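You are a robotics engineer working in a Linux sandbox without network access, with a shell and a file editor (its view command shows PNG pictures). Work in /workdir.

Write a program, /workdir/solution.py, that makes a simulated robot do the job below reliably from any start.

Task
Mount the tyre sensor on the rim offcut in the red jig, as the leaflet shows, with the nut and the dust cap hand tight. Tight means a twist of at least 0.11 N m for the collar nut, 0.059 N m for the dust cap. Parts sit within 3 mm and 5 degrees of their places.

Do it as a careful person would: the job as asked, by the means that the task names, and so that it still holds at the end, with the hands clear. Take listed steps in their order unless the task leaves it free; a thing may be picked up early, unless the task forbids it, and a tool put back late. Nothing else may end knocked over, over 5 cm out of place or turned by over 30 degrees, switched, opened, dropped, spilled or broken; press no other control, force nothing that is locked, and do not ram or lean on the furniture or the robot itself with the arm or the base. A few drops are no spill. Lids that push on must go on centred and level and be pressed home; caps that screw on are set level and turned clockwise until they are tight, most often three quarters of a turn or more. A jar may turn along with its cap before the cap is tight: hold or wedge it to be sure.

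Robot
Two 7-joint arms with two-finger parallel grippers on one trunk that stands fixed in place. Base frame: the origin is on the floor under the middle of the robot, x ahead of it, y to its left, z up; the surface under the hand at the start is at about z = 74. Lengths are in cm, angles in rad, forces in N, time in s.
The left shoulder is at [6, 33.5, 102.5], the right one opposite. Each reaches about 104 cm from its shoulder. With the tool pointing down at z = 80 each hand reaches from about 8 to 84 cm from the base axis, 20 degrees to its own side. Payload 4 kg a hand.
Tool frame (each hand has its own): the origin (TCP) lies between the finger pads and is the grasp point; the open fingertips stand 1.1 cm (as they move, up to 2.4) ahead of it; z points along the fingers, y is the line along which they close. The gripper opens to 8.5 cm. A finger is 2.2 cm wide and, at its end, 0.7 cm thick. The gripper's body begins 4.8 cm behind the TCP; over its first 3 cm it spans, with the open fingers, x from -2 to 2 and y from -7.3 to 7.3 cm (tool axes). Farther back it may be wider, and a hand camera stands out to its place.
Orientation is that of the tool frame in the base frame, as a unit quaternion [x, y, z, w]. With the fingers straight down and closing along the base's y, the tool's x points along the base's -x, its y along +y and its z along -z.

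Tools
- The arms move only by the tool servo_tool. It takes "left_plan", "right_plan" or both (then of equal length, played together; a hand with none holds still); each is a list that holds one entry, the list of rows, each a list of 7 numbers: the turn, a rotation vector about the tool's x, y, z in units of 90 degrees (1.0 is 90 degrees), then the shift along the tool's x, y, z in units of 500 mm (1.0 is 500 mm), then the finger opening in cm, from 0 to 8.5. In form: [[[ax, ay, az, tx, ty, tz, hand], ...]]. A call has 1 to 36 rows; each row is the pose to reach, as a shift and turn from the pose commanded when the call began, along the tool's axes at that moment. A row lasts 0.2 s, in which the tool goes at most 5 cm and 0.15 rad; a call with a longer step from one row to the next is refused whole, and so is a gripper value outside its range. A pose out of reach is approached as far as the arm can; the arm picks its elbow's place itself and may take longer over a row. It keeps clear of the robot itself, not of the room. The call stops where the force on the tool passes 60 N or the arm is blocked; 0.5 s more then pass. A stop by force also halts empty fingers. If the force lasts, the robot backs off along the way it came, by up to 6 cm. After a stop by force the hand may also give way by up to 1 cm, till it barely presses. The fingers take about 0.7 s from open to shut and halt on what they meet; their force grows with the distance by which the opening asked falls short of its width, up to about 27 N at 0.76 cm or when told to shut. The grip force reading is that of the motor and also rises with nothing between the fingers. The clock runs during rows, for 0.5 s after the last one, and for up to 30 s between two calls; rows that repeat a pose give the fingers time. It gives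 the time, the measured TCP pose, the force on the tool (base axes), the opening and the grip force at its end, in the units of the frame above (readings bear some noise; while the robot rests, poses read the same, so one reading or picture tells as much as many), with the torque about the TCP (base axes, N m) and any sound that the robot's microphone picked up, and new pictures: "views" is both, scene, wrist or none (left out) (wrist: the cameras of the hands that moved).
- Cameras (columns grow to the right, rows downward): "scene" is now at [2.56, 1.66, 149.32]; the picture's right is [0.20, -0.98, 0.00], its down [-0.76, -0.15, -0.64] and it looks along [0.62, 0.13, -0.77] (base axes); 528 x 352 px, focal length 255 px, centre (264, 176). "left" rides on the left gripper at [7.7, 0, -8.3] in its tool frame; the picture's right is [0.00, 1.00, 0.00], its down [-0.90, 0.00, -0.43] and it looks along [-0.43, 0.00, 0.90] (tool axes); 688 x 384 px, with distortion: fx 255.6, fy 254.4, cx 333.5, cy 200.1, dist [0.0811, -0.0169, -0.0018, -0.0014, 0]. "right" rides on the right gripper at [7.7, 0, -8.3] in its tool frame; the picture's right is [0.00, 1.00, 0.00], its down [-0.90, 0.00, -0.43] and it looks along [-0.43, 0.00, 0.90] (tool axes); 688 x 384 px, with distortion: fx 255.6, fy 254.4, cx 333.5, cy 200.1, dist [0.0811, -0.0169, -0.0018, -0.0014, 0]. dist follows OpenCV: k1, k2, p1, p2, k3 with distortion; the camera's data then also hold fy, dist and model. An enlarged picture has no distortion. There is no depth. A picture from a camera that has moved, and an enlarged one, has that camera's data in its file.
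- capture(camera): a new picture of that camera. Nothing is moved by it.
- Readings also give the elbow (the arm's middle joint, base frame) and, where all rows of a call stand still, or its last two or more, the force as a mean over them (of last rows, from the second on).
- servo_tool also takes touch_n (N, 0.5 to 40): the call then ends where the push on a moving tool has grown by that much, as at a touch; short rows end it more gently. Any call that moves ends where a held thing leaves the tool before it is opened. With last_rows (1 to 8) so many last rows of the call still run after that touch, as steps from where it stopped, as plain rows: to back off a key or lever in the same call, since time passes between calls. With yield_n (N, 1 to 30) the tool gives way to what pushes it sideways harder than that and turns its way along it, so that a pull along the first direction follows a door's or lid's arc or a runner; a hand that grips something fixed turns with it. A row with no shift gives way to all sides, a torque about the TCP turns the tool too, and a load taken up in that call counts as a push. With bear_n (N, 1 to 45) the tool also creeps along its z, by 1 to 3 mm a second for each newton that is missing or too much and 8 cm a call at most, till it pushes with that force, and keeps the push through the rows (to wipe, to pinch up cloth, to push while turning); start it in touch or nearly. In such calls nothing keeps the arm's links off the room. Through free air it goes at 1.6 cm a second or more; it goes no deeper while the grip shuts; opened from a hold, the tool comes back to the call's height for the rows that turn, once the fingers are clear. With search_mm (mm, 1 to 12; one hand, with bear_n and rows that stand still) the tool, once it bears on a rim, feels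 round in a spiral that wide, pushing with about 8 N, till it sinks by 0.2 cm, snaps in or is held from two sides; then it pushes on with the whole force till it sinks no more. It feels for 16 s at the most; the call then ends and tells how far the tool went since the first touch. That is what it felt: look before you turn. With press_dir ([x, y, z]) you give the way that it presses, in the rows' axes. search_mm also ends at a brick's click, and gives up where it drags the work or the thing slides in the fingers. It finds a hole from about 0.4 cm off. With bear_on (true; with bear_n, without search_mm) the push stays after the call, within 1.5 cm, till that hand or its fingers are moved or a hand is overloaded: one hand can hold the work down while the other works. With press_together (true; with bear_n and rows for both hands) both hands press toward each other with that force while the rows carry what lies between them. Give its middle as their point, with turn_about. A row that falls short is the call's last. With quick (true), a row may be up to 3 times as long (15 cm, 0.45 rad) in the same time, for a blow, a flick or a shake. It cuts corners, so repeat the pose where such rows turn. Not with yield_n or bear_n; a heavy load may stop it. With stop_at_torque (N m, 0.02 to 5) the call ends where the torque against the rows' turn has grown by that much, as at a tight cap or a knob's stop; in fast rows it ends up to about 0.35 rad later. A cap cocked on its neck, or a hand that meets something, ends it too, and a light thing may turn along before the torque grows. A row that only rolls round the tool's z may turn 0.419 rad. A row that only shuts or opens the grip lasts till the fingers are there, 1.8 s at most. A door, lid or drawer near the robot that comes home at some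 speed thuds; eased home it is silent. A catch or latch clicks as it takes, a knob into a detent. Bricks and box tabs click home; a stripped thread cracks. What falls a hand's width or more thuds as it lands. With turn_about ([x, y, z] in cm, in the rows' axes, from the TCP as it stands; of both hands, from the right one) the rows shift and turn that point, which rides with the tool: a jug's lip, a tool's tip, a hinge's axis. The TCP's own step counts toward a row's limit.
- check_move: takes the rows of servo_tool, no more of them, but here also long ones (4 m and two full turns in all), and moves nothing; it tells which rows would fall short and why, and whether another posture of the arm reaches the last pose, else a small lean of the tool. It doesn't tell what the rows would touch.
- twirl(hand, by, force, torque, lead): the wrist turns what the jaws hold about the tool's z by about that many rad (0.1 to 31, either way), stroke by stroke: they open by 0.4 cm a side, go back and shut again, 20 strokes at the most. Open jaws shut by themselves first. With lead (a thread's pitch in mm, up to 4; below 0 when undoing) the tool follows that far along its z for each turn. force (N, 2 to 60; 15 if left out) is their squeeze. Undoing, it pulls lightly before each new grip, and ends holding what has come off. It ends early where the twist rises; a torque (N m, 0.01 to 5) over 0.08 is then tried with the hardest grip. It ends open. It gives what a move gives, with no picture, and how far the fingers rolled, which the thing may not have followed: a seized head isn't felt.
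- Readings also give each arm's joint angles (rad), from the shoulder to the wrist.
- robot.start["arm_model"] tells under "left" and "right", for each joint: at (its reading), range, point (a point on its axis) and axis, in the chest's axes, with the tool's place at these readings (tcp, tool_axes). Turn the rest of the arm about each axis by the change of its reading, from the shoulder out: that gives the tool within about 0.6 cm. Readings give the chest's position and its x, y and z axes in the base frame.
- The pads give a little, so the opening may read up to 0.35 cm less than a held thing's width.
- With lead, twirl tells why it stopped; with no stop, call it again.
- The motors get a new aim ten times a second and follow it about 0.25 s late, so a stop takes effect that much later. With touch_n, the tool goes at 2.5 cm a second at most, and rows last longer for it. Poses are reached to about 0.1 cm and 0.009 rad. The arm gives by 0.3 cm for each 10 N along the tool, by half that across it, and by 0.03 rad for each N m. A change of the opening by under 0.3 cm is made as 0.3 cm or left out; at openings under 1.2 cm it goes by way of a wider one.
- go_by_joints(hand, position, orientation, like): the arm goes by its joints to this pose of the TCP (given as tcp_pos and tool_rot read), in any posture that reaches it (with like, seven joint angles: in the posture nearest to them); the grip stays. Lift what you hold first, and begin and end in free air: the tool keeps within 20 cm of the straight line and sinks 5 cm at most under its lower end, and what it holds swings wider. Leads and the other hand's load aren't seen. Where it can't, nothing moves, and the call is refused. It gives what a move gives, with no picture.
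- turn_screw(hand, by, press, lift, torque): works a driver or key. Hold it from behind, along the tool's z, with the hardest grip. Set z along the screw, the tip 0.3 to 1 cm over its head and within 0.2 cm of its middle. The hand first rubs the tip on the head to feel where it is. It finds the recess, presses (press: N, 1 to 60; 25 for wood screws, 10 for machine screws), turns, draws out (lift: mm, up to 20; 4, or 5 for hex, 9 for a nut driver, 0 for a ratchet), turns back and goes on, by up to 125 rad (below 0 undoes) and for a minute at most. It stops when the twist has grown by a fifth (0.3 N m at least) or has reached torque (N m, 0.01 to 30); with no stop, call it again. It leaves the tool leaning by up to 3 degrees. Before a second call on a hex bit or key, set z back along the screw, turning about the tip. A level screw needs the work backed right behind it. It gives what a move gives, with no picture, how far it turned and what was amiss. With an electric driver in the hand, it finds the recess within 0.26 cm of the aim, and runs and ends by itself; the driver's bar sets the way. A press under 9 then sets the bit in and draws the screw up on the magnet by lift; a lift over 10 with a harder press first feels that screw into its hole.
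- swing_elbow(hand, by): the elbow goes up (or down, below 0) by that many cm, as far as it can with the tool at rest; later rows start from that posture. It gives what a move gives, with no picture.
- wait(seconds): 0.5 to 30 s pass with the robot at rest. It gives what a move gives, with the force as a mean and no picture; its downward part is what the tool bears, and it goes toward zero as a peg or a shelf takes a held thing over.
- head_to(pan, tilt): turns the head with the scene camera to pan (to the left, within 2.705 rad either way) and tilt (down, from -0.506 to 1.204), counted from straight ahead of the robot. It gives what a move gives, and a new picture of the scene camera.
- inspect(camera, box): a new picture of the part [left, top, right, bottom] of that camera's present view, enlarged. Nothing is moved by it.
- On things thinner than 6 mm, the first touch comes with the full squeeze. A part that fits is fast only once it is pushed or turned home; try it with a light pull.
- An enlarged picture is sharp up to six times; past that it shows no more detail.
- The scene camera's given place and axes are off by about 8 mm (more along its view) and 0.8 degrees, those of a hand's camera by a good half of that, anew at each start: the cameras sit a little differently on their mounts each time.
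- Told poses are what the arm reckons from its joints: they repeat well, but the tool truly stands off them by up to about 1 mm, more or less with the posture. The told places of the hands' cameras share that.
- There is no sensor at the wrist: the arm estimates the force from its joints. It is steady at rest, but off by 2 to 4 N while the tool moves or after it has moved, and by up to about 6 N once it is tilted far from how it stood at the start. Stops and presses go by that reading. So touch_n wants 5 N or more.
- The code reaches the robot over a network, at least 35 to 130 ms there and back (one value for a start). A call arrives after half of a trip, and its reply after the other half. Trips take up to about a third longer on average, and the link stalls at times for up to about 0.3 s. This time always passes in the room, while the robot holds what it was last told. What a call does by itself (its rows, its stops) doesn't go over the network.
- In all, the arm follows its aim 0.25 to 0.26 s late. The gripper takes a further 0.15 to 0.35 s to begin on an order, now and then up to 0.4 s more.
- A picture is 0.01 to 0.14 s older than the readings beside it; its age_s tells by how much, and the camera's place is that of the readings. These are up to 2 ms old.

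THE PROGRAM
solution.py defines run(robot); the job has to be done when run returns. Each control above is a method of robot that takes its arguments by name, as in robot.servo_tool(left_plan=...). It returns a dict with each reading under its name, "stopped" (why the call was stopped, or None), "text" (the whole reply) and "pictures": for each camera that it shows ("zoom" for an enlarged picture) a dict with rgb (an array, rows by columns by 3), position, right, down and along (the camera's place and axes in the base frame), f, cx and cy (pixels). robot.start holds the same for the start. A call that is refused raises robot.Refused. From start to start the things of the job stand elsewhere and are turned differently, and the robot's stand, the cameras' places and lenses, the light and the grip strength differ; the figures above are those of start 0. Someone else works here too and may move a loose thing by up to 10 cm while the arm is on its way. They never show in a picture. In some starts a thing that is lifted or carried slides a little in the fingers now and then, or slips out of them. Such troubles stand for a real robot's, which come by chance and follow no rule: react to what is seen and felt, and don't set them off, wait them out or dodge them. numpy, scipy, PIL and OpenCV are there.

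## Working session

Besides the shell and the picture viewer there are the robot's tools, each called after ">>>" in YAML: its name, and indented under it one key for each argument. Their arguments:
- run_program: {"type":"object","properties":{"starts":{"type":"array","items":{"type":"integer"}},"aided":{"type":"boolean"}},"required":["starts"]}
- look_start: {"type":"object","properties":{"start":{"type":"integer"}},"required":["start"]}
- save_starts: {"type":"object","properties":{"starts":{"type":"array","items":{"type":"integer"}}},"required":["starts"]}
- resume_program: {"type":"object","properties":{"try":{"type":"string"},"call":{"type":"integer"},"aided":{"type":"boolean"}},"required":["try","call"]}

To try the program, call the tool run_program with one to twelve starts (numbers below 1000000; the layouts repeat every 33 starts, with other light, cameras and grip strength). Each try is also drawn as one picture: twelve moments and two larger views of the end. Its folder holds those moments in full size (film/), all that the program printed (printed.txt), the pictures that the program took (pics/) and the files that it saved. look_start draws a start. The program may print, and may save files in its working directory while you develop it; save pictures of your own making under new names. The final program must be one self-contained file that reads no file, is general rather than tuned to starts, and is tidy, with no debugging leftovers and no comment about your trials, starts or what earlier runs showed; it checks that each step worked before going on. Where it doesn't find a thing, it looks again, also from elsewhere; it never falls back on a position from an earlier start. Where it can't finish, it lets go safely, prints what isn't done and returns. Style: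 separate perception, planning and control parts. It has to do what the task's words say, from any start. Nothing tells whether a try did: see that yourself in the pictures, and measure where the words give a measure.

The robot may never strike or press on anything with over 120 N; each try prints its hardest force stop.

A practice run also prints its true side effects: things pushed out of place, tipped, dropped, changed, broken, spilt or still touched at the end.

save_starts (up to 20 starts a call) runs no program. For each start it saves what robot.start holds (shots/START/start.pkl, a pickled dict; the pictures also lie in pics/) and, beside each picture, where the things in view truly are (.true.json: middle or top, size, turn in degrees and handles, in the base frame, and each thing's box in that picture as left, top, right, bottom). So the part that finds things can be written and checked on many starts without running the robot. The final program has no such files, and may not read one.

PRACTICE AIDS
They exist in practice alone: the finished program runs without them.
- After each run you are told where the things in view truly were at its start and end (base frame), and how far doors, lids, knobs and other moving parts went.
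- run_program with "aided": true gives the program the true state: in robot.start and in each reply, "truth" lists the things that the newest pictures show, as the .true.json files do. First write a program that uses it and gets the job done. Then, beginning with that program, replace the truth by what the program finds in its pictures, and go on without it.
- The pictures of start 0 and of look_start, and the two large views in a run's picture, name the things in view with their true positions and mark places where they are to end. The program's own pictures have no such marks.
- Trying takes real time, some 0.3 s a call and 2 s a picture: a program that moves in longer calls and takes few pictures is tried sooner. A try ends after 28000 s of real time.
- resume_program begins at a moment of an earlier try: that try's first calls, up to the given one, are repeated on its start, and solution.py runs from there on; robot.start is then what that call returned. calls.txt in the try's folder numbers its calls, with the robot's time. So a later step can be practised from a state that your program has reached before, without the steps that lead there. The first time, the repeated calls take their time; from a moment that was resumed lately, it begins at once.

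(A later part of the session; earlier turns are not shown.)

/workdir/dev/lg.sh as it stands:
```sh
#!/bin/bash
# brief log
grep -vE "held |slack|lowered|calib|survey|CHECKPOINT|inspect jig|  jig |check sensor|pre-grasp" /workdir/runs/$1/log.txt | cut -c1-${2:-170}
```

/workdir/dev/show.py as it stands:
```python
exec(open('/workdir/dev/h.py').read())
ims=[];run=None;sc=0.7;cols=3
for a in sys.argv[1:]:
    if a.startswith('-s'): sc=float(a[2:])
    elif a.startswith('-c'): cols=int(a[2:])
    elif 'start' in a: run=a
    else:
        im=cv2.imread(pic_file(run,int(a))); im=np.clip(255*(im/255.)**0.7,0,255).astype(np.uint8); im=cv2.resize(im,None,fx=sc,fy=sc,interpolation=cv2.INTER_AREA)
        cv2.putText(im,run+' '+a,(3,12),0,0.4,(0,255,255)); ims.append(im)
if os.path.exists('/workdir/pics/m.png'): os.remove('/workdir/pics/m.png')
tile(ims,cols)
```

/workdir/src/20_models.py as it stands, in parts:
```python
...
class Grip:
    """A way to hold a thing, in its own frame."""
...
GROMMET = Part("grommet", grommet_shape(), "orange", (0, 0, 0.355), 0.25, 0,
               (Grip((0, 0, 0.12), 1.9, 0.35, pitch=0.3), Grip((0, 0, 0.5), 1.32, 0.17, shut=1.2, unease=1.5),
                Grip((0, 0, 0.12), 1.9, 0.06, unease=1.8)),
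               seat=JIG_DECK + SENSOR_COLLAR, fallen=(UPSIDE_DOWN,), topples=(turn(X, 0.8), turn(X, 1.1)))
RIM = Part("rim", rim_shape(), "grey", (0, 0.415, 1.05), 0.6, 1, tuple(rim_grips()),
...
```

```bash
cd /workdir && python3 - <<'E'
import re
p='src/20_models.py'
s=open(p).read()
old='''               (Grip((0, 0, 0.12), 1.9, 0.35, pitch=0.3), Grip((0, 0, 0.5), 1.32, 0.17, shut=1.2, unease=1.5),
                Grip((0, 0, 0.12), 1.9, 0.06, unease=1.8)),
'''
new='''               (Grip((0, 0, 0.12), 1.9, 0.35, pitch=0.3, shut=1.55), Grip((0, 0, 0.5), 1.32, 0.17, shut=1.2, unease=1.5),
                Grip((0, 0, 0.12), 1.9, 0.06, shut=1.55, unease=1.8)),
'''
assert old in s
open(p,'w').write(s.replace(old,new))
E
cat dev/run_dev.py; cat dev/flip.py; cat dev/drops.py; cat build.sh; grep -n CHECKPOINT runs/057_start148/log.txt | head
```

```text
import json as _json
STATE=None
_t=[0.0,0]
def log(*items):
    np.set_printoptions(precision=3, suppress=True, linewidth=200)
    with open("log.txt", "a") as out:
        print(f"{_t[1]:3d}", *items, file=out)
class Counting:
    def __init__(s,r): s._r=r; s.start=r.start; s.Refused=r.Refused
    def __getattr__(s,name):
        f=getattr(s._r,name)
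        def call(**k):
            _t[1]+=1; r=f(**k)
            t=r.get('text','')
            for line in t.splitlines():
                if any(w in line for w in ('sound','thud','crack','click','out of reach','slid','left the','blocked')): log('   !!',line[:200])
            for cam,p in r.get('pictures',{}).items():
                with open('pics.txt','a') as o: print(_t[1],cam,p['position'],p['f'],file=o)
            return r
        return call
PARTS={p.name:p for p in ORDER}
def dump(job,part):
    sc=job.scene
    d=dict(call=_t[1],step=ORDER.index(part),drawn=job.drawn.tolist(),mount=job.eye.mount.tolist(),told=job.eye.told_mount.tolist(),chroma=[float(x) for x in job.eye.board_chroma],level=float(sc.level),board=sc.board.points[sc.board.vertices].tolist(),clutter=np.round(sc.clutter,2).tolist(),jig=sc.jig.tolist(),
      loose={p.name:v.tolist() for p,v in sc.loose.items()},seated={p.name:v.tolist() for p,v in sc.seated.items()},opening=float(job.arm.opening))
    with open('state.jsonl','a') as o: print(_json.dumps(d),file=o)
    log('CHECKPOINT')
def restore(job,d):
    sc=job.scene; A=np.array; _t[1]=d['call']
    job.eye.mount=A(d['mount']); job.eye.told_mount=A(d['told']); job.eye.board_chroma=A(d['chroma'],np.float32); sc.level=d['level']; sc.add_board(A(d['board'])); sc.clutter=A(d['clutter']); sc.jig=A(d['jig'])
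    sc.loose={PARTS[k]:A(v) for k,v in d['loose'].items()}; sc.seated={PARTS[k]:A(v) for k,v in d['seated'].items()}; job.arm.opening=d['opening']; job.drawn=A(d.get('drawn',[0.,0,0])); d.setdefault('step',len(d['seated']))
_mount=Job.mount
def _mount2(self,part):
    dump(self,part); return _mount(self,part)
Job.mount=_mount2
def _remaining(self,steps):
    if not STATE: return steps
    n=2+STATE['step']
    return dict(list(steps.items())[n:])
Job.remaining=_remaining
def make_job(robot):
    robot=Counting(robot)
    if STATE:
        if 'left' not in robot.start.get('pictures',{}):
            robot.start=dict(robot.start); robot.start['pictures']={'left':robot.capture(camera='left')['pictures']['left']}
    job=Job(robot)
    if STATE: restore(job,STATE)
    return job
def run(robot):
    make_job(robot).do()
# practice only: lays the rim upside down once
_flipped=[]
_fetch=Job.fetch
def _fetch2(self,part,place):
    if part is not RIM or _flipped: return _fetch(self,part,place)
    _flipped.append(1)
    grip=RIM.grips[0]; pl=self.planner; opts=[]
    for spin,pitch in itertools.product((0,np.pi),(-0.95,0.95)):
        grasp=grasp_on(grip,spin,pitch); c=pl.cost_at(place@grasp,grip,3.0,(RIM,))
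        if not np.isfinite(c): continue
        for yaw,a,spot in itertools.product(spins(12),(-2.0,2.0),((56,22),(60,20))):
            t=upright((*spot,self.scene.level+0.3),yaw)@RIM.resting(turn(Y,a))
            if (t@grasp)[2,2]<-0.3: opts.append((c+pl.cost_at(t@grasp,grip,3.0,(RIM,SENSOR)),grasp,t))
    _,grasp,t=cheapest(opts)
    self.handler.pick_up(part,grip,grasp)
    self.scout.travel(raised(t@grasp,3)); self.arm.move(t@grasp,step=1.0)
    self.scene.loose[RIM]=t; self.handler.let_go(8.5)
    return False
Job.fetch=_fetch2
# practice only: lets each part fall once near the jig
_dropped=set()
_bring=Handler.bring_over
def _bring2(self,inner):
    load=self.load; part=load.part; arm=self.arm
    if part in _dropped or part.name not in DROP: return _bring(self,inner)
    _dropped.add(part)
    rng=np.random.default_rng(int(abs(self.scene.jig[0,3])*1000)+ORDER.index(part)+SEED)
    r=rng.choice([0.1,0.6,2.0,4.0]); a=rng.uniform(0,6.28); h=rng.uniform(0.7,4.5)
    t=shift(r*np.cos(a),r*np.sin(a),part.entry+h+(1.0 if not part.small else 0)-part.seat)@self.scene.jig@inner@inverse(load.held)@turn(Y,rng.normal()*0.12)
    log('DROP',part.name,r,round(a,1),round(h,1))
    self.scout.travel(raised(t,3)); arm.move(t); arm.grip(load.grip.opening+1)
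    raise Dropped('practice drop')
Handler.bring_over=_bring2
#!/bin/bash
# usage: build.sh            -> dev build;  build.sh RUN CALL [extra files] -> dev build resuming from a checkpoint;  build.sh final
cd /workdir
if [ "$1" = final ]; then
  cat src/*.py | grep -v '#DBG$' > solution.py
else
  cat src/[0-6]*.py dev/run_dev.py > solution.py
  if [ -n "$2" ] && [ -d "runs/$1" ]; then
    echo "STATE=$(grep "^{\"call\": $2," runs/$1/state.jsonl | tail -1)" >> solution.py; shift 2
  fi
  [ -n "$1" ] && cat "$@" >> solution.py
fi
python3 -c "exec(open('solution.py').read())"
14: 21 CHECKPOINT
24: 37 CHECKPOINT
36: 55 CHECKPOINT
56: 81 CHECKPOINT
64: 91 CHECKPOINT
79:161 CHECKPOINT
85:219 CHECKPOINT
91:277 CHECKPOINT
106:343 CHECKPOINT
116:353 CHECKPOINT
```

```bash
cd /workdir && dev/lg.sh 057_start143 190 | grep -v "flat \|leaning " | head -70
```

```text
  1 STEP move the right arm aside None
 21 STEP find the jig None
 26 taking sensor 0 [60.007 29.027 75.204  0.     0.     1.567] [60.007 29.027 78.953  0.    -0.     1.567]
 30   gripped 1.44 [-0.002 -0.002  0.009  0.     0.003 -0.001] [1.8 0.6 3. ]
 31 placing sensor 0.24 [66.285 11.14  80.743  0.002 -0.002  4.133]
 31 DROP sensor 0.6 1.1 3.9
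 35 TROUBLE Dropped('practice drop') 3.8 [66.55 11.61 87.  ]
 43 candidate sensor 0.54 [68.741 10.742 79.144 -1.032  1.924  0.552]
 47 candidate sensor 0.5 [64.712  8.729 79.162 -0.916  1.966  0.498]
 57 candidate sensor 0.72 [66.675 10.864 79.424 -0.997  1.935  0.539]
 61 candidate sensor 0.39 [68.036 12.587 75.353 -0.008  0.002  0.938]
 67 candidate sensor 0.41 [67.683 16.066 79.305  0.577  2.065 -0.297]
 71 candidate sensor 0.4 [68.905 11.658 76.023  1.557  0.291  0.283]
 77 candidate sensor 0.63 [66.738  8.887 79.313 -1.031  1.933  0.597]
 81 candidate sensor 0.6 [66.52  11.16  79.328 -1.074  1.916  0.616]
 95 candidate sensor 0.49 [69.203 14.572 79.453  2.148  1.115 -1.198]
100 taking sensor 0 [67.657 12.705 78.46   0.717  0.379 -2.057] [66.365 10.777 81.404  0.555 -0.372  4.131]
105   gripped 1.44 [ 0.022 -0.012  0.023 -0.    -0.001  0.003] [ 1.9  0.7 -0.7]
106 parking sensor [55.    16.    75.204  0.     0.     2.618] [55.019 15.99  78.93   0.     0.001  2.615]
119 taking sensor 0 [54.936 16.018 75.204  0.     0.     2.616] [54.936 16.018 78.953  0.     0.     2.616]
123   gripped 1.44 [-0.011 -0.06   0.04   0.003 -0.003  0.003] [ 0.  -0.5  0.6]
124 placing sensor 0.24 [66.271 11.035 80.712 -0.001  0.004  4.128]
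133   part above its seat by -0.06 [ 0.069 -0.03 ]
142 STEP fit the sensor None
146 taking grommet 0 [67.951 -6.972 76.071  0.     0.     0.   ] [67.547 -6.506 78.184 -0.227 -0.196  2.285]
150   gripped 1.79 [-0.009 -0.096 -0.003 -0.002 -0.001 -0.002] [ 0.3 -0.7  1.7]
151 placing grommet 1.11 [65.979 10.658 82.318  0.249 -0.166  4.134]
161   part above its seat by -0.03 [ 0.063 -0.019]
170   check grommet 0.73 [ 0.033  0.058  5.073  0.001 -0.004  0.857]
170 STEP fit the grommet None
174 taking rim 0 [70.465 30.999 76.069 -0.    -0.    -1.574] [70.875 30.998 77.416  0.    -0.     1.568]
179   gripped 5.56 [-0.042  0.026 -0.003 -0.003  0.    -0.   ] [-0.1 -1.  -0.4]
180 placing rim 0.24 [65.89  11.356 81.885 -0.002 -0.002  4.132]
180 DROP rim 4.0 5.2 2.5
184 TROUBLE Dropped('practice drop') 8.52 [67.78  7.81 88.99]
192 candidate rim 0.61 [71.001  5.999 76.502  1.679 -2.415 -0.398]
197 slide jig [0.845 2.879 0.    0.    0.    0.   ] Grip(point=(5.1, 0, 4.5), width=3.58, depth=0.6, spin=0.0, roll=0.0, pitch=0.0, play=1.4, shut=0.0, unease=0.0, on_edges=False) [69.086 15
201   gripped 3.6 [ 0.012  0.017 -0.051  0.001 -0.002  0.001] [ 0.6 -1.3  2.7]
210 taking rim 2 [71.685  5.815 75.204  0.     0.     1.073] [71.325  6.01  77.182  0.    -0.     1.073]
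215   gripped 5.56 [-0.027  0.011 -0.112  0.003  0.002 -0.003] [-0.9 -0.5  2.2]
216 placing rim 0.25 [64.217 13.181 82.625 -0.004 -0.002  1.018]
217    !! heard: thud
217 TROUBLE Dropped('a part slipped out of the fingers') 0.0 [55.06 18.84 89.61]
225 taking rim 2 [57.214 16.839 75.204  0.     0.     1.02 ] [56.865 17.054 77.182 -0.     0.     4.161]
229 TROUBLE Trouble('the fingers met something on the way to the rim') 7.57 [57.07 16.91 77.66]
236 taking rim 2 [57.288 16.862 75.204  0.     0.     1.019] [56.939 17.077 77.182  0.    -0.     1.019]
241 TROUBLE Trouble('the fingers met something on the way to the rim') 7.47 [57.12 17.08 77.77]
249 taking rim 2 [57.281 16.848 75.204  0.     0.     1.019] [57.122 17.371 77.291 -0.17   0.105  4.161]
254 TROUBLE Trouble('the fingers met something on the way to the rim') 7.47 [57.32 17.24 77.85]
262 taking rim 2 [57.286 16.87  75.204  0.     0.     1.019] [57.127 17.393 77.291 -0.17   0.105  1.019]
267 TROUBLE Trouble('the fingers met something on the way to the rim') 7.6 [57.35 17.34 77.81]
275 taking rim 2 [57.276 16.855 75.204  0.     0.     1.019] [56.737 16.762 77.291  0.17  -0.105  4.16 ]
279 TROUBLE Trouble('the fingers met something on the way to the rim') 7.57 [56.93 16.63 77.77]
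286 taking rim 2 [57.27  16.852 75.204  0.     0.     1.019] [56.73  16.758 77.291  0.17  -0.105  1.019]
291 TROUBLE Trouble('the fingers met something on the way to the rim') 7.47 [56.9  16.68 77.86]
299 taking rim 11 [57.352 16.8   75.204  0.     0.     1.019] [59.945 21.799 77.184 -0.767  0.471  1.019]
304 TROUBLE Trouble('the fingers met something on the way to the rim') 7.47 [60.02 21.91 78.1 ]
312 taking rim 2 [57.276 16.847 75.204  0.     0.     1.019] [56.927 17.062 77.182 -0.     0.     4.16 ]
316 TROUBLE Trouble('the fingers met something on the way to the rim') 7.47 [57.02 16.93 77.73]
323 taking rim 11 [57.353 16.788 75.204  0.     0.     1.019] [59.946 21.787 77.184 -0.767  0.471  1.019]
328 TROUBLE Trouble('the fingers met something on the way to the rim') 7.47 [60.05 21.89 78.08]
336 taking rim 2 [57.266 16.854 75.204  0.     0.     1.019] [56.917 17.069 77.182  0.    -0.     1.019]
341 TROUBLE Trouble('the fingers met something on the way to the rim') 7.51 [57.1  17.   77.77]
349 taking rim 11 [57.367 16.794 75.204  0.     0.     1.02 ] [59.811 21.552 77.284 -0.681  0.419  1.02 ]
354 TROUBLE Trouble('the fingers met something on the way to the rim') 7.51 [59.83 21.6  78.04]
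362 taking rim 2 [57.256 16.865 75.204  0.     0.     1.019] [57.097 17.388 77.291 -0.17   0.105  4.16 ]
367 TROUBLE Trouble('the fingers met something on the way to the rim') 7.51 [57.17 17.3  77.83]
375 taking rim 11 [57.364 16.789 75.204  0.     0.     1.02 ] [59.807 21.547 77.284 -0.682  0.419  1.02 ]
380 TROUBLE Trouble('the fingers met something on the way to the rim') 7.51 [59.86 21.65 78.05]
382 STEP fit the rim the fingers met something on the way to the rim
```

```bash
cd /workdir && ./build.sh 057_start148 81 && rm -f pics/m.png && grep -E "^(22[0-9]|23[0-9]|30[0-4]) " runs/057_start143/pics.txt | cut -c1-60; python3 dev/show.py 057_start143 223 225 227 234 -s0.7 -c2; dev/lg.sh 057_start143 190 | sed -n '/^217/,/^241/p'; grep -E "^ ?2(2[5-9]) " runs/057_start143/log.txt | cut -c1-200
```

```text
222 zoom [ 56.72  24.78 100.97] 560.0
224 zoom [ 53.19  13.23 100.95] 561.1
225 zoom [ 53.25  13.27 101.  ] 692.2
227 zoom [60.88 23.63 88.44] 400.9
233 zoom [ 58.71  22.93 100.95] 560.0
235 zoom [ 55.04  11.59 100.93] 558.0
236 zoom [ 55.05  11.6  100.94] 719.1
239 zoom [52.85 10.55 88.45] 402.4
302 zoom [60.78 23.28 91.27] 456.5
217    !! heard: thud
217 TROUBLE Dropped('a part slipped out of the fingers') 0.0 [55.06 18.84 89.61]
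224   flat rim [(299, 0.85, array([57.191, 16.852, -0.024,  0.09 ,  0.06 ,  1.017]))]
224   leaning rim [(330, 0.89, array([57.227, 16.828, -0.016, -0.016, -0.005,  1.02 ])), (325, 0.89, array([57.197, 16.861,  0.026,  0.093,  0.055,  1.018]))]
225 taking rim 2 [57.214 16.839 75.204  0.     0.     1.02 ] [56.865 17.054 77.182 -0.     0.     4.161]
229 TROUBLE Trouble('the fingers met something on the way to the rim') 7.57 [57.07 16.91 77.66]
235   flat rim [(374, 0.93, array([57.302, 16.854,  0.055, -0.014, -0.008,  1.019]))]
236 taking rim 2 [57.288 16.862 75.204  0.     0.     1.019] [56.939 17.077 77.182  0.    -0.     1.019]
241 TROUBLE Trouble('the fingers met something on the way to the rim') 7.47 [57.12 17.08 77.77]
225   jig 0.74 [-0.099 -0.029 -0.008  0.     0.    -0.   ]
225 taking rim 2 [57.214 16.839 75.204  0.     0.     1.02 ] [56.865 17.054 77.182 -0.     0.     4.161]
227   pre-grasp 0.81 [ 0.044 -0.038  0.003  0.     0.    -0.002]
228       slack 11 [-0.072  0.02  -0.605 -0.002 -0.001  0.   ] [ 0.1 -1.   1.3] stopped in row 11 (left hand): the force on the tool changed by as muc
229       slack 3 [-0.059  0.212 -0.475 -0.015 -0.002  0.003] [ 0.5 -0.7  8.1] 
229   lowered 0.47 [ 0.5 -0.7  8.1]
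229 TROUBLE Trouble('the fingers met something on the way to the rim') 7.57 [57.07 16.91 77.66]Traceback (most recent call last):
  File "/workdir/dev/show.py", line 8, in <module>
    im=cv2.imread(pic_file(run,int(a))); im=np.clip(255*(im/255.)**0.7,0,255).astype(np.uint8); im=cv2.resize(im,None,fx=sc,fy=sc,interpolation=cv2.INTER_AREA)
                  ~~~~~~~~^^^^^^^^^^^^
  File "<string>", line 30, in pic_file
ValueError: 223 is not in list
```

>>> resume_program:
  try: "057_start148"
  call: 81

```text
start 148: the program ran to its end; ended at 726 s after 157 calls; force stops 0; side effects: none; picture: runs/058_start148/film.png
truly, at the start (base frame, cm): valve jig middle [68.8, 11.9, 78.3], turned 96.0 degrees; upright tyre sensor middle [65.0, 34.0, 78.7], turned -90.0 degrees; sealing grommet middle [73.0, -2.0, 76.3], turned -90.0 degrees; wheel rim offcut middle [75.9, 36.0, 76.9], turned -90.0 degrees; collar nut middle [68.0, -9.0, 76.4], turned -90.0 degrees; dust cap middle [53.0, 4.0, 75.9], turned -47.0 degrees; blue parts board middle [68.0, 14.0, 75.1], turned -90.0 degrees
truly, at the end (base frame, cm): valve jig middle [68.8, 12.0, 78.3], turned 96.0 degrees; upright tyre sensor middle [68.8, 12.0, 80.5], turned 95.0 degrees; sealing grommet middle [68.8, 12.1, 80.5], turned -143.0 degrees; wheel rim offcut middle [68.4, 12.0, 81.4], turned 95.0 degrees; collar nut middle [68.8, 12.0, 81.8], turned -98.0 degrees; dust cap middle [68.8, 12.0, 83.9], turned -33.0 degrees; blue parts board middle [68.0, 14.0, 75.1], turned -90.0 degrees; valve mount leaflet middle [94.9, 25.5, 87.3], turned -90.0 degrees
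```

```bash
cd /workdir && dev/lg.sh 058_start148 150 | head -12; rm -f pics/m.png; python3 dev/show.py 057_start143 222 224 227 239 -s0.7 -c2
```

```text
 85   flat grommet [(191, 0.88, array([73.038, -1.931,  0.85 , -0.004, -0.005, -0.   ]))]
 85 taking grommet 0 [73.036 -1.929 76.004  0.     0.     0.   ] [72.518 -1.596 78.117 -0.162 -0.252  2.57 ]
 89   gripped 1.88 [-0.03  -0.043  0.004 -0.002  0.002  0.003] [ 1.2 -0.6  0.8]
 90 placing grommet 0.98 [68.792 12.633 82.254 -0.3   -0.028  1.667]
 99   part above its seat by 0.01 [-0.001 -0.024]
107   check grommet 0.75 [ 0.091 -0.068  4.946  0.004  0.009 -2.57 ]
107 STEP fit the grommet None
111   flat rim [(353, 0.93, array([75.529, 36.054,  0.879,  0.001, -0.001, -1.571]))]
111 taking rim 0 [75.528 36.055 76.033  0.     0.    -1.571] [75.938 36.055 77.381 -0.    -0.     4.713]
116   gripped 5.6 [-0.023 -0.015  0.012 -0.001  0.001  0.002] [-0.1  0.8  1.3]
117 placing rim 0.09 [68.48  12.001 81.82  -0.002  0.001  1.668]
118 TROUBLE Dropped('a part slipped out of the fingers') 0.0 [74.13 33.73 89.72]
```

View /workdir/pics/m.png

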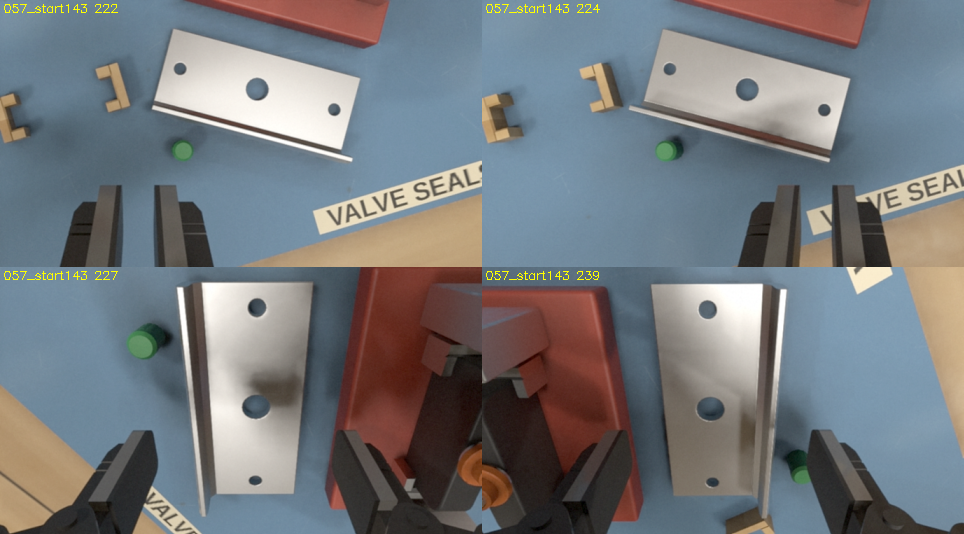

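```bash
cd /workdir && dev/lg.sh 057_start149 175 | grep -v "flat \|candidate" | cut -c1-175 | head -60
```

```text
  1 STEP move the right arm aside None
 21 STEP find the jig None
 26 taking sensor 0 [59.967 28.97  75.129  0.     0.     1.57 ] [59.967 28.97  78.878  0.    -0.     1.57 ]
 30   gripped 1.43 [-0.006 -0.02   0.001 -0.     0.003 -0.002] [0.3 0.7 0.8]
 31 placing sensor 0.11 [59.97  11.908 80.677 -0.003  0.     1.528]
 31 DROP sensor 4.0 1.2 3.3
 34 TROUBLE Dropped('practice drop') 3.81 [61.53 15.59 86.37]
 40   leaning sensor [(0, 0.0, array([  0.   ,   0.   , -75.129,   0.   ,   0.   ,   0.   ])), (-5, 0.41, array([61.806, 13.861, 10.882,  1.822,  1.374, -0.953]))]
 46   leaning sensor [(56, 0.56, array([63.169, 12.457, 10.012,  2.179,  2.003, -0.077])), (51, 0.55, array([63.235, 12.278,  8.765,  2.182,  2.001,  0.076]))]
 50   leaning sensor [(30, 0.48, array([62.549, 10.93 ,  7.486, -1.914,  2.02 , -0.057])), (25, 0.48, array([63.7  , 14.44 ,  9.89 ,  2.144,  1.977, -0.128]))]
 54   leaning sensor [(65, 0.57, array([62.636, 12.04 ,  9.902,  1.956,  1.769, -0.409])), (59, 0.56, array([62.841, 13.208,  9.165,  2.072,  1.956, -0.183]))]
 58   leaning sensor [(45, 0.52, array([62.742, 11.362,  6.775,  1.964,  1.864, -0.153])), (35, 0.51, array([63.686, 11.08 ,  9.861,  2.255,  2.147, -0.015]))]
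 64   leaning sensor [(49, 0.54, array([63.361, 13.033,  9.619,  2.208,  2.018,  0.073])), (49, 0.54, array([63.549, 12.519,  9.56 , -2.064,  2.136,  0.192]))]
 64 taking sensor 0 [63.169 12.457 85.142  2.179  2.003 -0.077] [63.125 10.786 84.285  0.873 -0.138  1.54 ]
 67 TROUBLE Trouble('the sensor is no longer where it was') 2.79 [63.11 10.75 88.3 ]
 74   leaning sensor [(45, 0.52, array([63.95 , 14.026,  9.485,  1.684,  1.539, -0.877])), (39, 0.51, array([62.657, 10.319,  6.919, -1.884,  2.007,  0.033]))]
 80   leaning sensor [(61, 0.57, array([63.11 , 12.1  ,  9.356,  2.163,  1.974,  0.033])), (60, 0.57, array([63.162, 12.697,  9.361,  2.168,  1.971,  0.019]))]
 84   leaning sensor [(46, 0.54, array([63.537, 10.986,  8.983,  2.237,  2.15 ,  0.115])), (37, 0.51, array([63.549, 11.068,  8.912,  2.17 ,  2.076,  0.109]))]
 88   leaning sensor [(61, 0.57, array([62.828, 13.284,  9.349,  2.044,  1.925, -0.253])), (57, 0.55, array([62.855, 13.543,  9.269,  1.961,  1.829, -0.415]))]
 92   leaning sensor [(37, 0.49, array([63.798, 14.014,  9.378,  1.738,  1.566, -0.726])), (34, 0.49, array([62.522, 10.235,  7.454, -1.873,  2.006,  0.001]))]
 92 taking sensor 0 [63.11  12.1   84.485  2.163  1.974  0.033] [63.135 10.453 83.583  0.904 -0.194  1.575]
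 95 TROUBLE Trouble('the sensor is no longer where it was') 2.79 [63.12 10.4  87.58]
102   leaning sensor [(43, 0.52, array([63.938, 13.933,  9.5  ,  1.661,  1.513, -0.911])), (33, 0.5, array([64.136, 14.384, 10.738,  2.246,  2.167, -0.102]))]
108   leaning sensor [(44, 0.53, array([63.646, 10.605,  9.496, -1.977,  2.099,  0.234])), (30, 0.49, array([63.611, 10.012,  9.481, -2.249, -2.121, -0.193]))]
112   leaning sensor [(58, 0.57, array([63.42 , 10.904,  8.95 ,  2.236,  2.15 ,  0.144])), (57, 0.56, array([63.44 , 11.1  ,  9.353,  2.045,  1.989, -0.231]))]
116   leaning sensor [(62, 0.56, array([62.763, 13.085,  9.47 ,  1.958,  1.79 , -0.409])), (61, 0.56, array([62.702, 12.079,  9.36 ,  1.917,  1.703, -0.452]))]
120   leaning sensor [(37, 0.51, array([63.685, 13.898,  9.692,  2.005,  1.974, -0.314])), (33, 0.49, array([62.531, 10.323,  6.875, -1.858,  1.968,  0.028]))]
120 taking sensor 0 [63.558 10.962 84.086  2.263  2.18   0.   ] [63.614 12.47  82.969 -1.041  0.039  1.533]
123 TROUBLE Trouble('the sensor is no longer where it was') 2.79 [63.64 12.42 86.94]
129   leaning sensor [(51, 0.54, array([64.006, 13.456,  9.35 ,  1.672,  1.541, -0.905])), (31, 0.49, array([63.964, 13.315, 10.406,  2.119,  2.064, -0.178]))]
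135   leaning sensor [(45, 0.53, array([63.665, 10.513,  9.469, -1.984,  2.111,  0.22 ])), (30, 0.5, array([63.661, 10.496,  9.825,  2.209,  2.109,  0.028]))]
139   leaning sensor [(56, 0.56, array([63.412, 10.992,  9.039,  2.229,  2.143,  0.129])), (47, 0.54, array([63.398, 10.705,  9.063,  2.224,  2.135,  0.112]))]
143   leaning sensor [(61, 0.56, array([62.677, 12.226,  9.72 ,  1.954,  1.774, -0.411])), (59, 0.55, array([62.751, 12.478,  9.236,  1.923,  1.743, -0.444]))]
147   leaning sensor [(29, 0.49, array([62.738, 11.295,  6.751,  2.025,  1.905, -0.069])), (24, 0.47, array([62.512, 10.202,  6.928, -1.901,  2.003, -0.032]))]
153   leaning sensor [(59, 0.57, array([63.335, 13.045,  9.56 ,  2.191,  1.993,  0.033])), (40, 0.5, array([63.424, 13.323,  9.414,  1.821,  1.684, -0.604]))]
154 taking sensor 0 [63.335 13.045 84.689  2.191  1.993  0.033] [63.334 11.421 83.747  0.926 -0.182  1.559]
157 TROUBLE Trouble('the sensor is no longer where it was') 2.79 [63.36 11.38 87.74]
164   leaning sensor [(52, 0.54, array([62.676,  9.876,  8.494, -1.933,  2.038,  0.071])), (39, 0.5, array([63.653, 14.458,  6.815,  1.562,  1.714, -0.856]))]
170   leaning sensor [(47, 0.54, array([63.63 , 12.302,  9.59 ,  2.259,  2.168,  0.14 ])), (46, 0.53, array([63.633, 12.333,  9.516,  2.252,  2.165,  0.127]))]
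174   leaning sensor [(40, 0.52, array([63.588, 10.528,  9.364, -1.996,  2.109,  0.195])), (19, 0.47, array([63.444, 11.23 , 10.845,  2.167, -2.266,  0.089]))]
178   leaning sensor [(59, 0.56, array([62.804, 13.264,  9.449,  2.05 ,  1.929, -0.236])), (53, 0.55, array([62.797, 13.14 ,  9.361,  2.095,  1.972, -0.134]))]
182   leaning sensor [(52, 0.54, array([62.547, 10.143,  7.951, -1.959,  2.05 ,  0.012])), (30, 0.48, array([62.545,  9.69 ,  7.101, -1.878,  2.02 ,  0.006]))]
188   leaning sensor [(56, 0.56, array([63.352, 13.167,  9.763,  2.189,  1.987,  0.02 ])), (47, 0.53, array([63.359, 13.288,  9.831,  2.055,  1.925, -0.141]))]
189 taking sensor 0 [63.352 13.167 84.892  2.189  1.987  0.02 ] [63.357 11.434 83.823  1.016 -0.181  4.707]
194 TROUBLE Trouble('the fingers met something on the way to the sensor') 2.79 [63.41 11.5  85.52]
201   leaning sensor [(47, 0.52, array([62.73 , 10.56 ,  7.001, -1.866,  2.004,  0.081])), (44, 0.51, array([62.685,  9.968,  7.924, -1.671,  1.837,  0.445]))]
207   leaning sensor [(58, 0.57, array([63.141, 12.666,  9.204,  2.182,  1.99 ,  0.069])), (49, 0.54, array([63.126, 12.524, 10.059,  2.176,  1.993, -0.081]))]
211   leaning sensor [(58, 0.57, array([63.578, 10.696,  8.645,  2.238,  2.15 ,  0.102])), (56, 0.56, array([63.583, 10.716,  8.574,  2.221,  2.13 ,  0.059]))]
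215   leaning sensor [(59, 0.54, array([62.814, 13.397,  9.319,  1.889,  1.679, -0.58 ])), (57, 0.54, array([62.809, 13.765,  9.132,  1.906,  1.707, -0.524]))]
219   leaning sensor [(33, 0.49, array([62.515, 10.33 ,  7.02 , -1.871,  1.968,  0.029])), (33, 0.49, array([62.563,  9.819,  7.081, -1.902,  2.065, -0.049]))]
219 taking sensor 0 [63.687 10.725 83.778  2.265  2.177  0.   ] [63.747 12.233 82.661 -1.041  0.041  1.531]
222 TROUBLE Trouble('the sensor is no longer where it was') 2.79 [63.74 12.24 86.69]
228   leaning sensor [(49, 0.54, array([63.853, 12.561,  9.965,  2.272,  2.112,  0.054])), (39, 0.51, array([64.12 , 11.801,  9.142, -1.911,  1.902,  0.48 ]))]
234   leaning sensor [(58, 0.56, array([63.104, 12.635,  9.668,  2.188,  1.999,  0.082])), (44, 0.52, array([62.232, 10.14 ,  6.533, -1.894,  1.941, -0.005]))]
238   leaning sensor [(28, 0.49, array([63.744,  9.663,  8.345, -1.88 ,  1.834,  0.564])), (8, 0.44, array([63.219,  9.534,  5.953, -1.417,  1.674,  0.745]))]
242   leaning sensor [(69, 0.59, array([62.733, 13.041,  9.572,  2.13 ,  1.958, -0.002])), (62, 0.56, array([62.931, 13.443,  8.774,  1.963,  1.825, -0.429]))]
246   leaning sensor [(40, 0.51, array([63.799, 13.527,  9.187,  1.891,  1.74 , -0.584])), (39, 0.5, array([62.606, 10.471,  6.869, -1.889,  2.007,  0.012]))]
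246 taking sensor 0 [63.104 12.635 84.797  2.188  1.999  0.082] [63.136 11.034 83.817  0.952 -0.192  1.575]
249 TROUBLE Trouble('the sensor is no longer where it was') 2.79 [63.16 11.01 87.81]
256   leaning sensor [(47, 0.52, array([63.926, 13.898,  9.579,  1.842,  1.647, -0.729])), (43, 0.51, array([62.696, 10.474,  6.801, -1.901,  2.023,  0.02 ]))]
```

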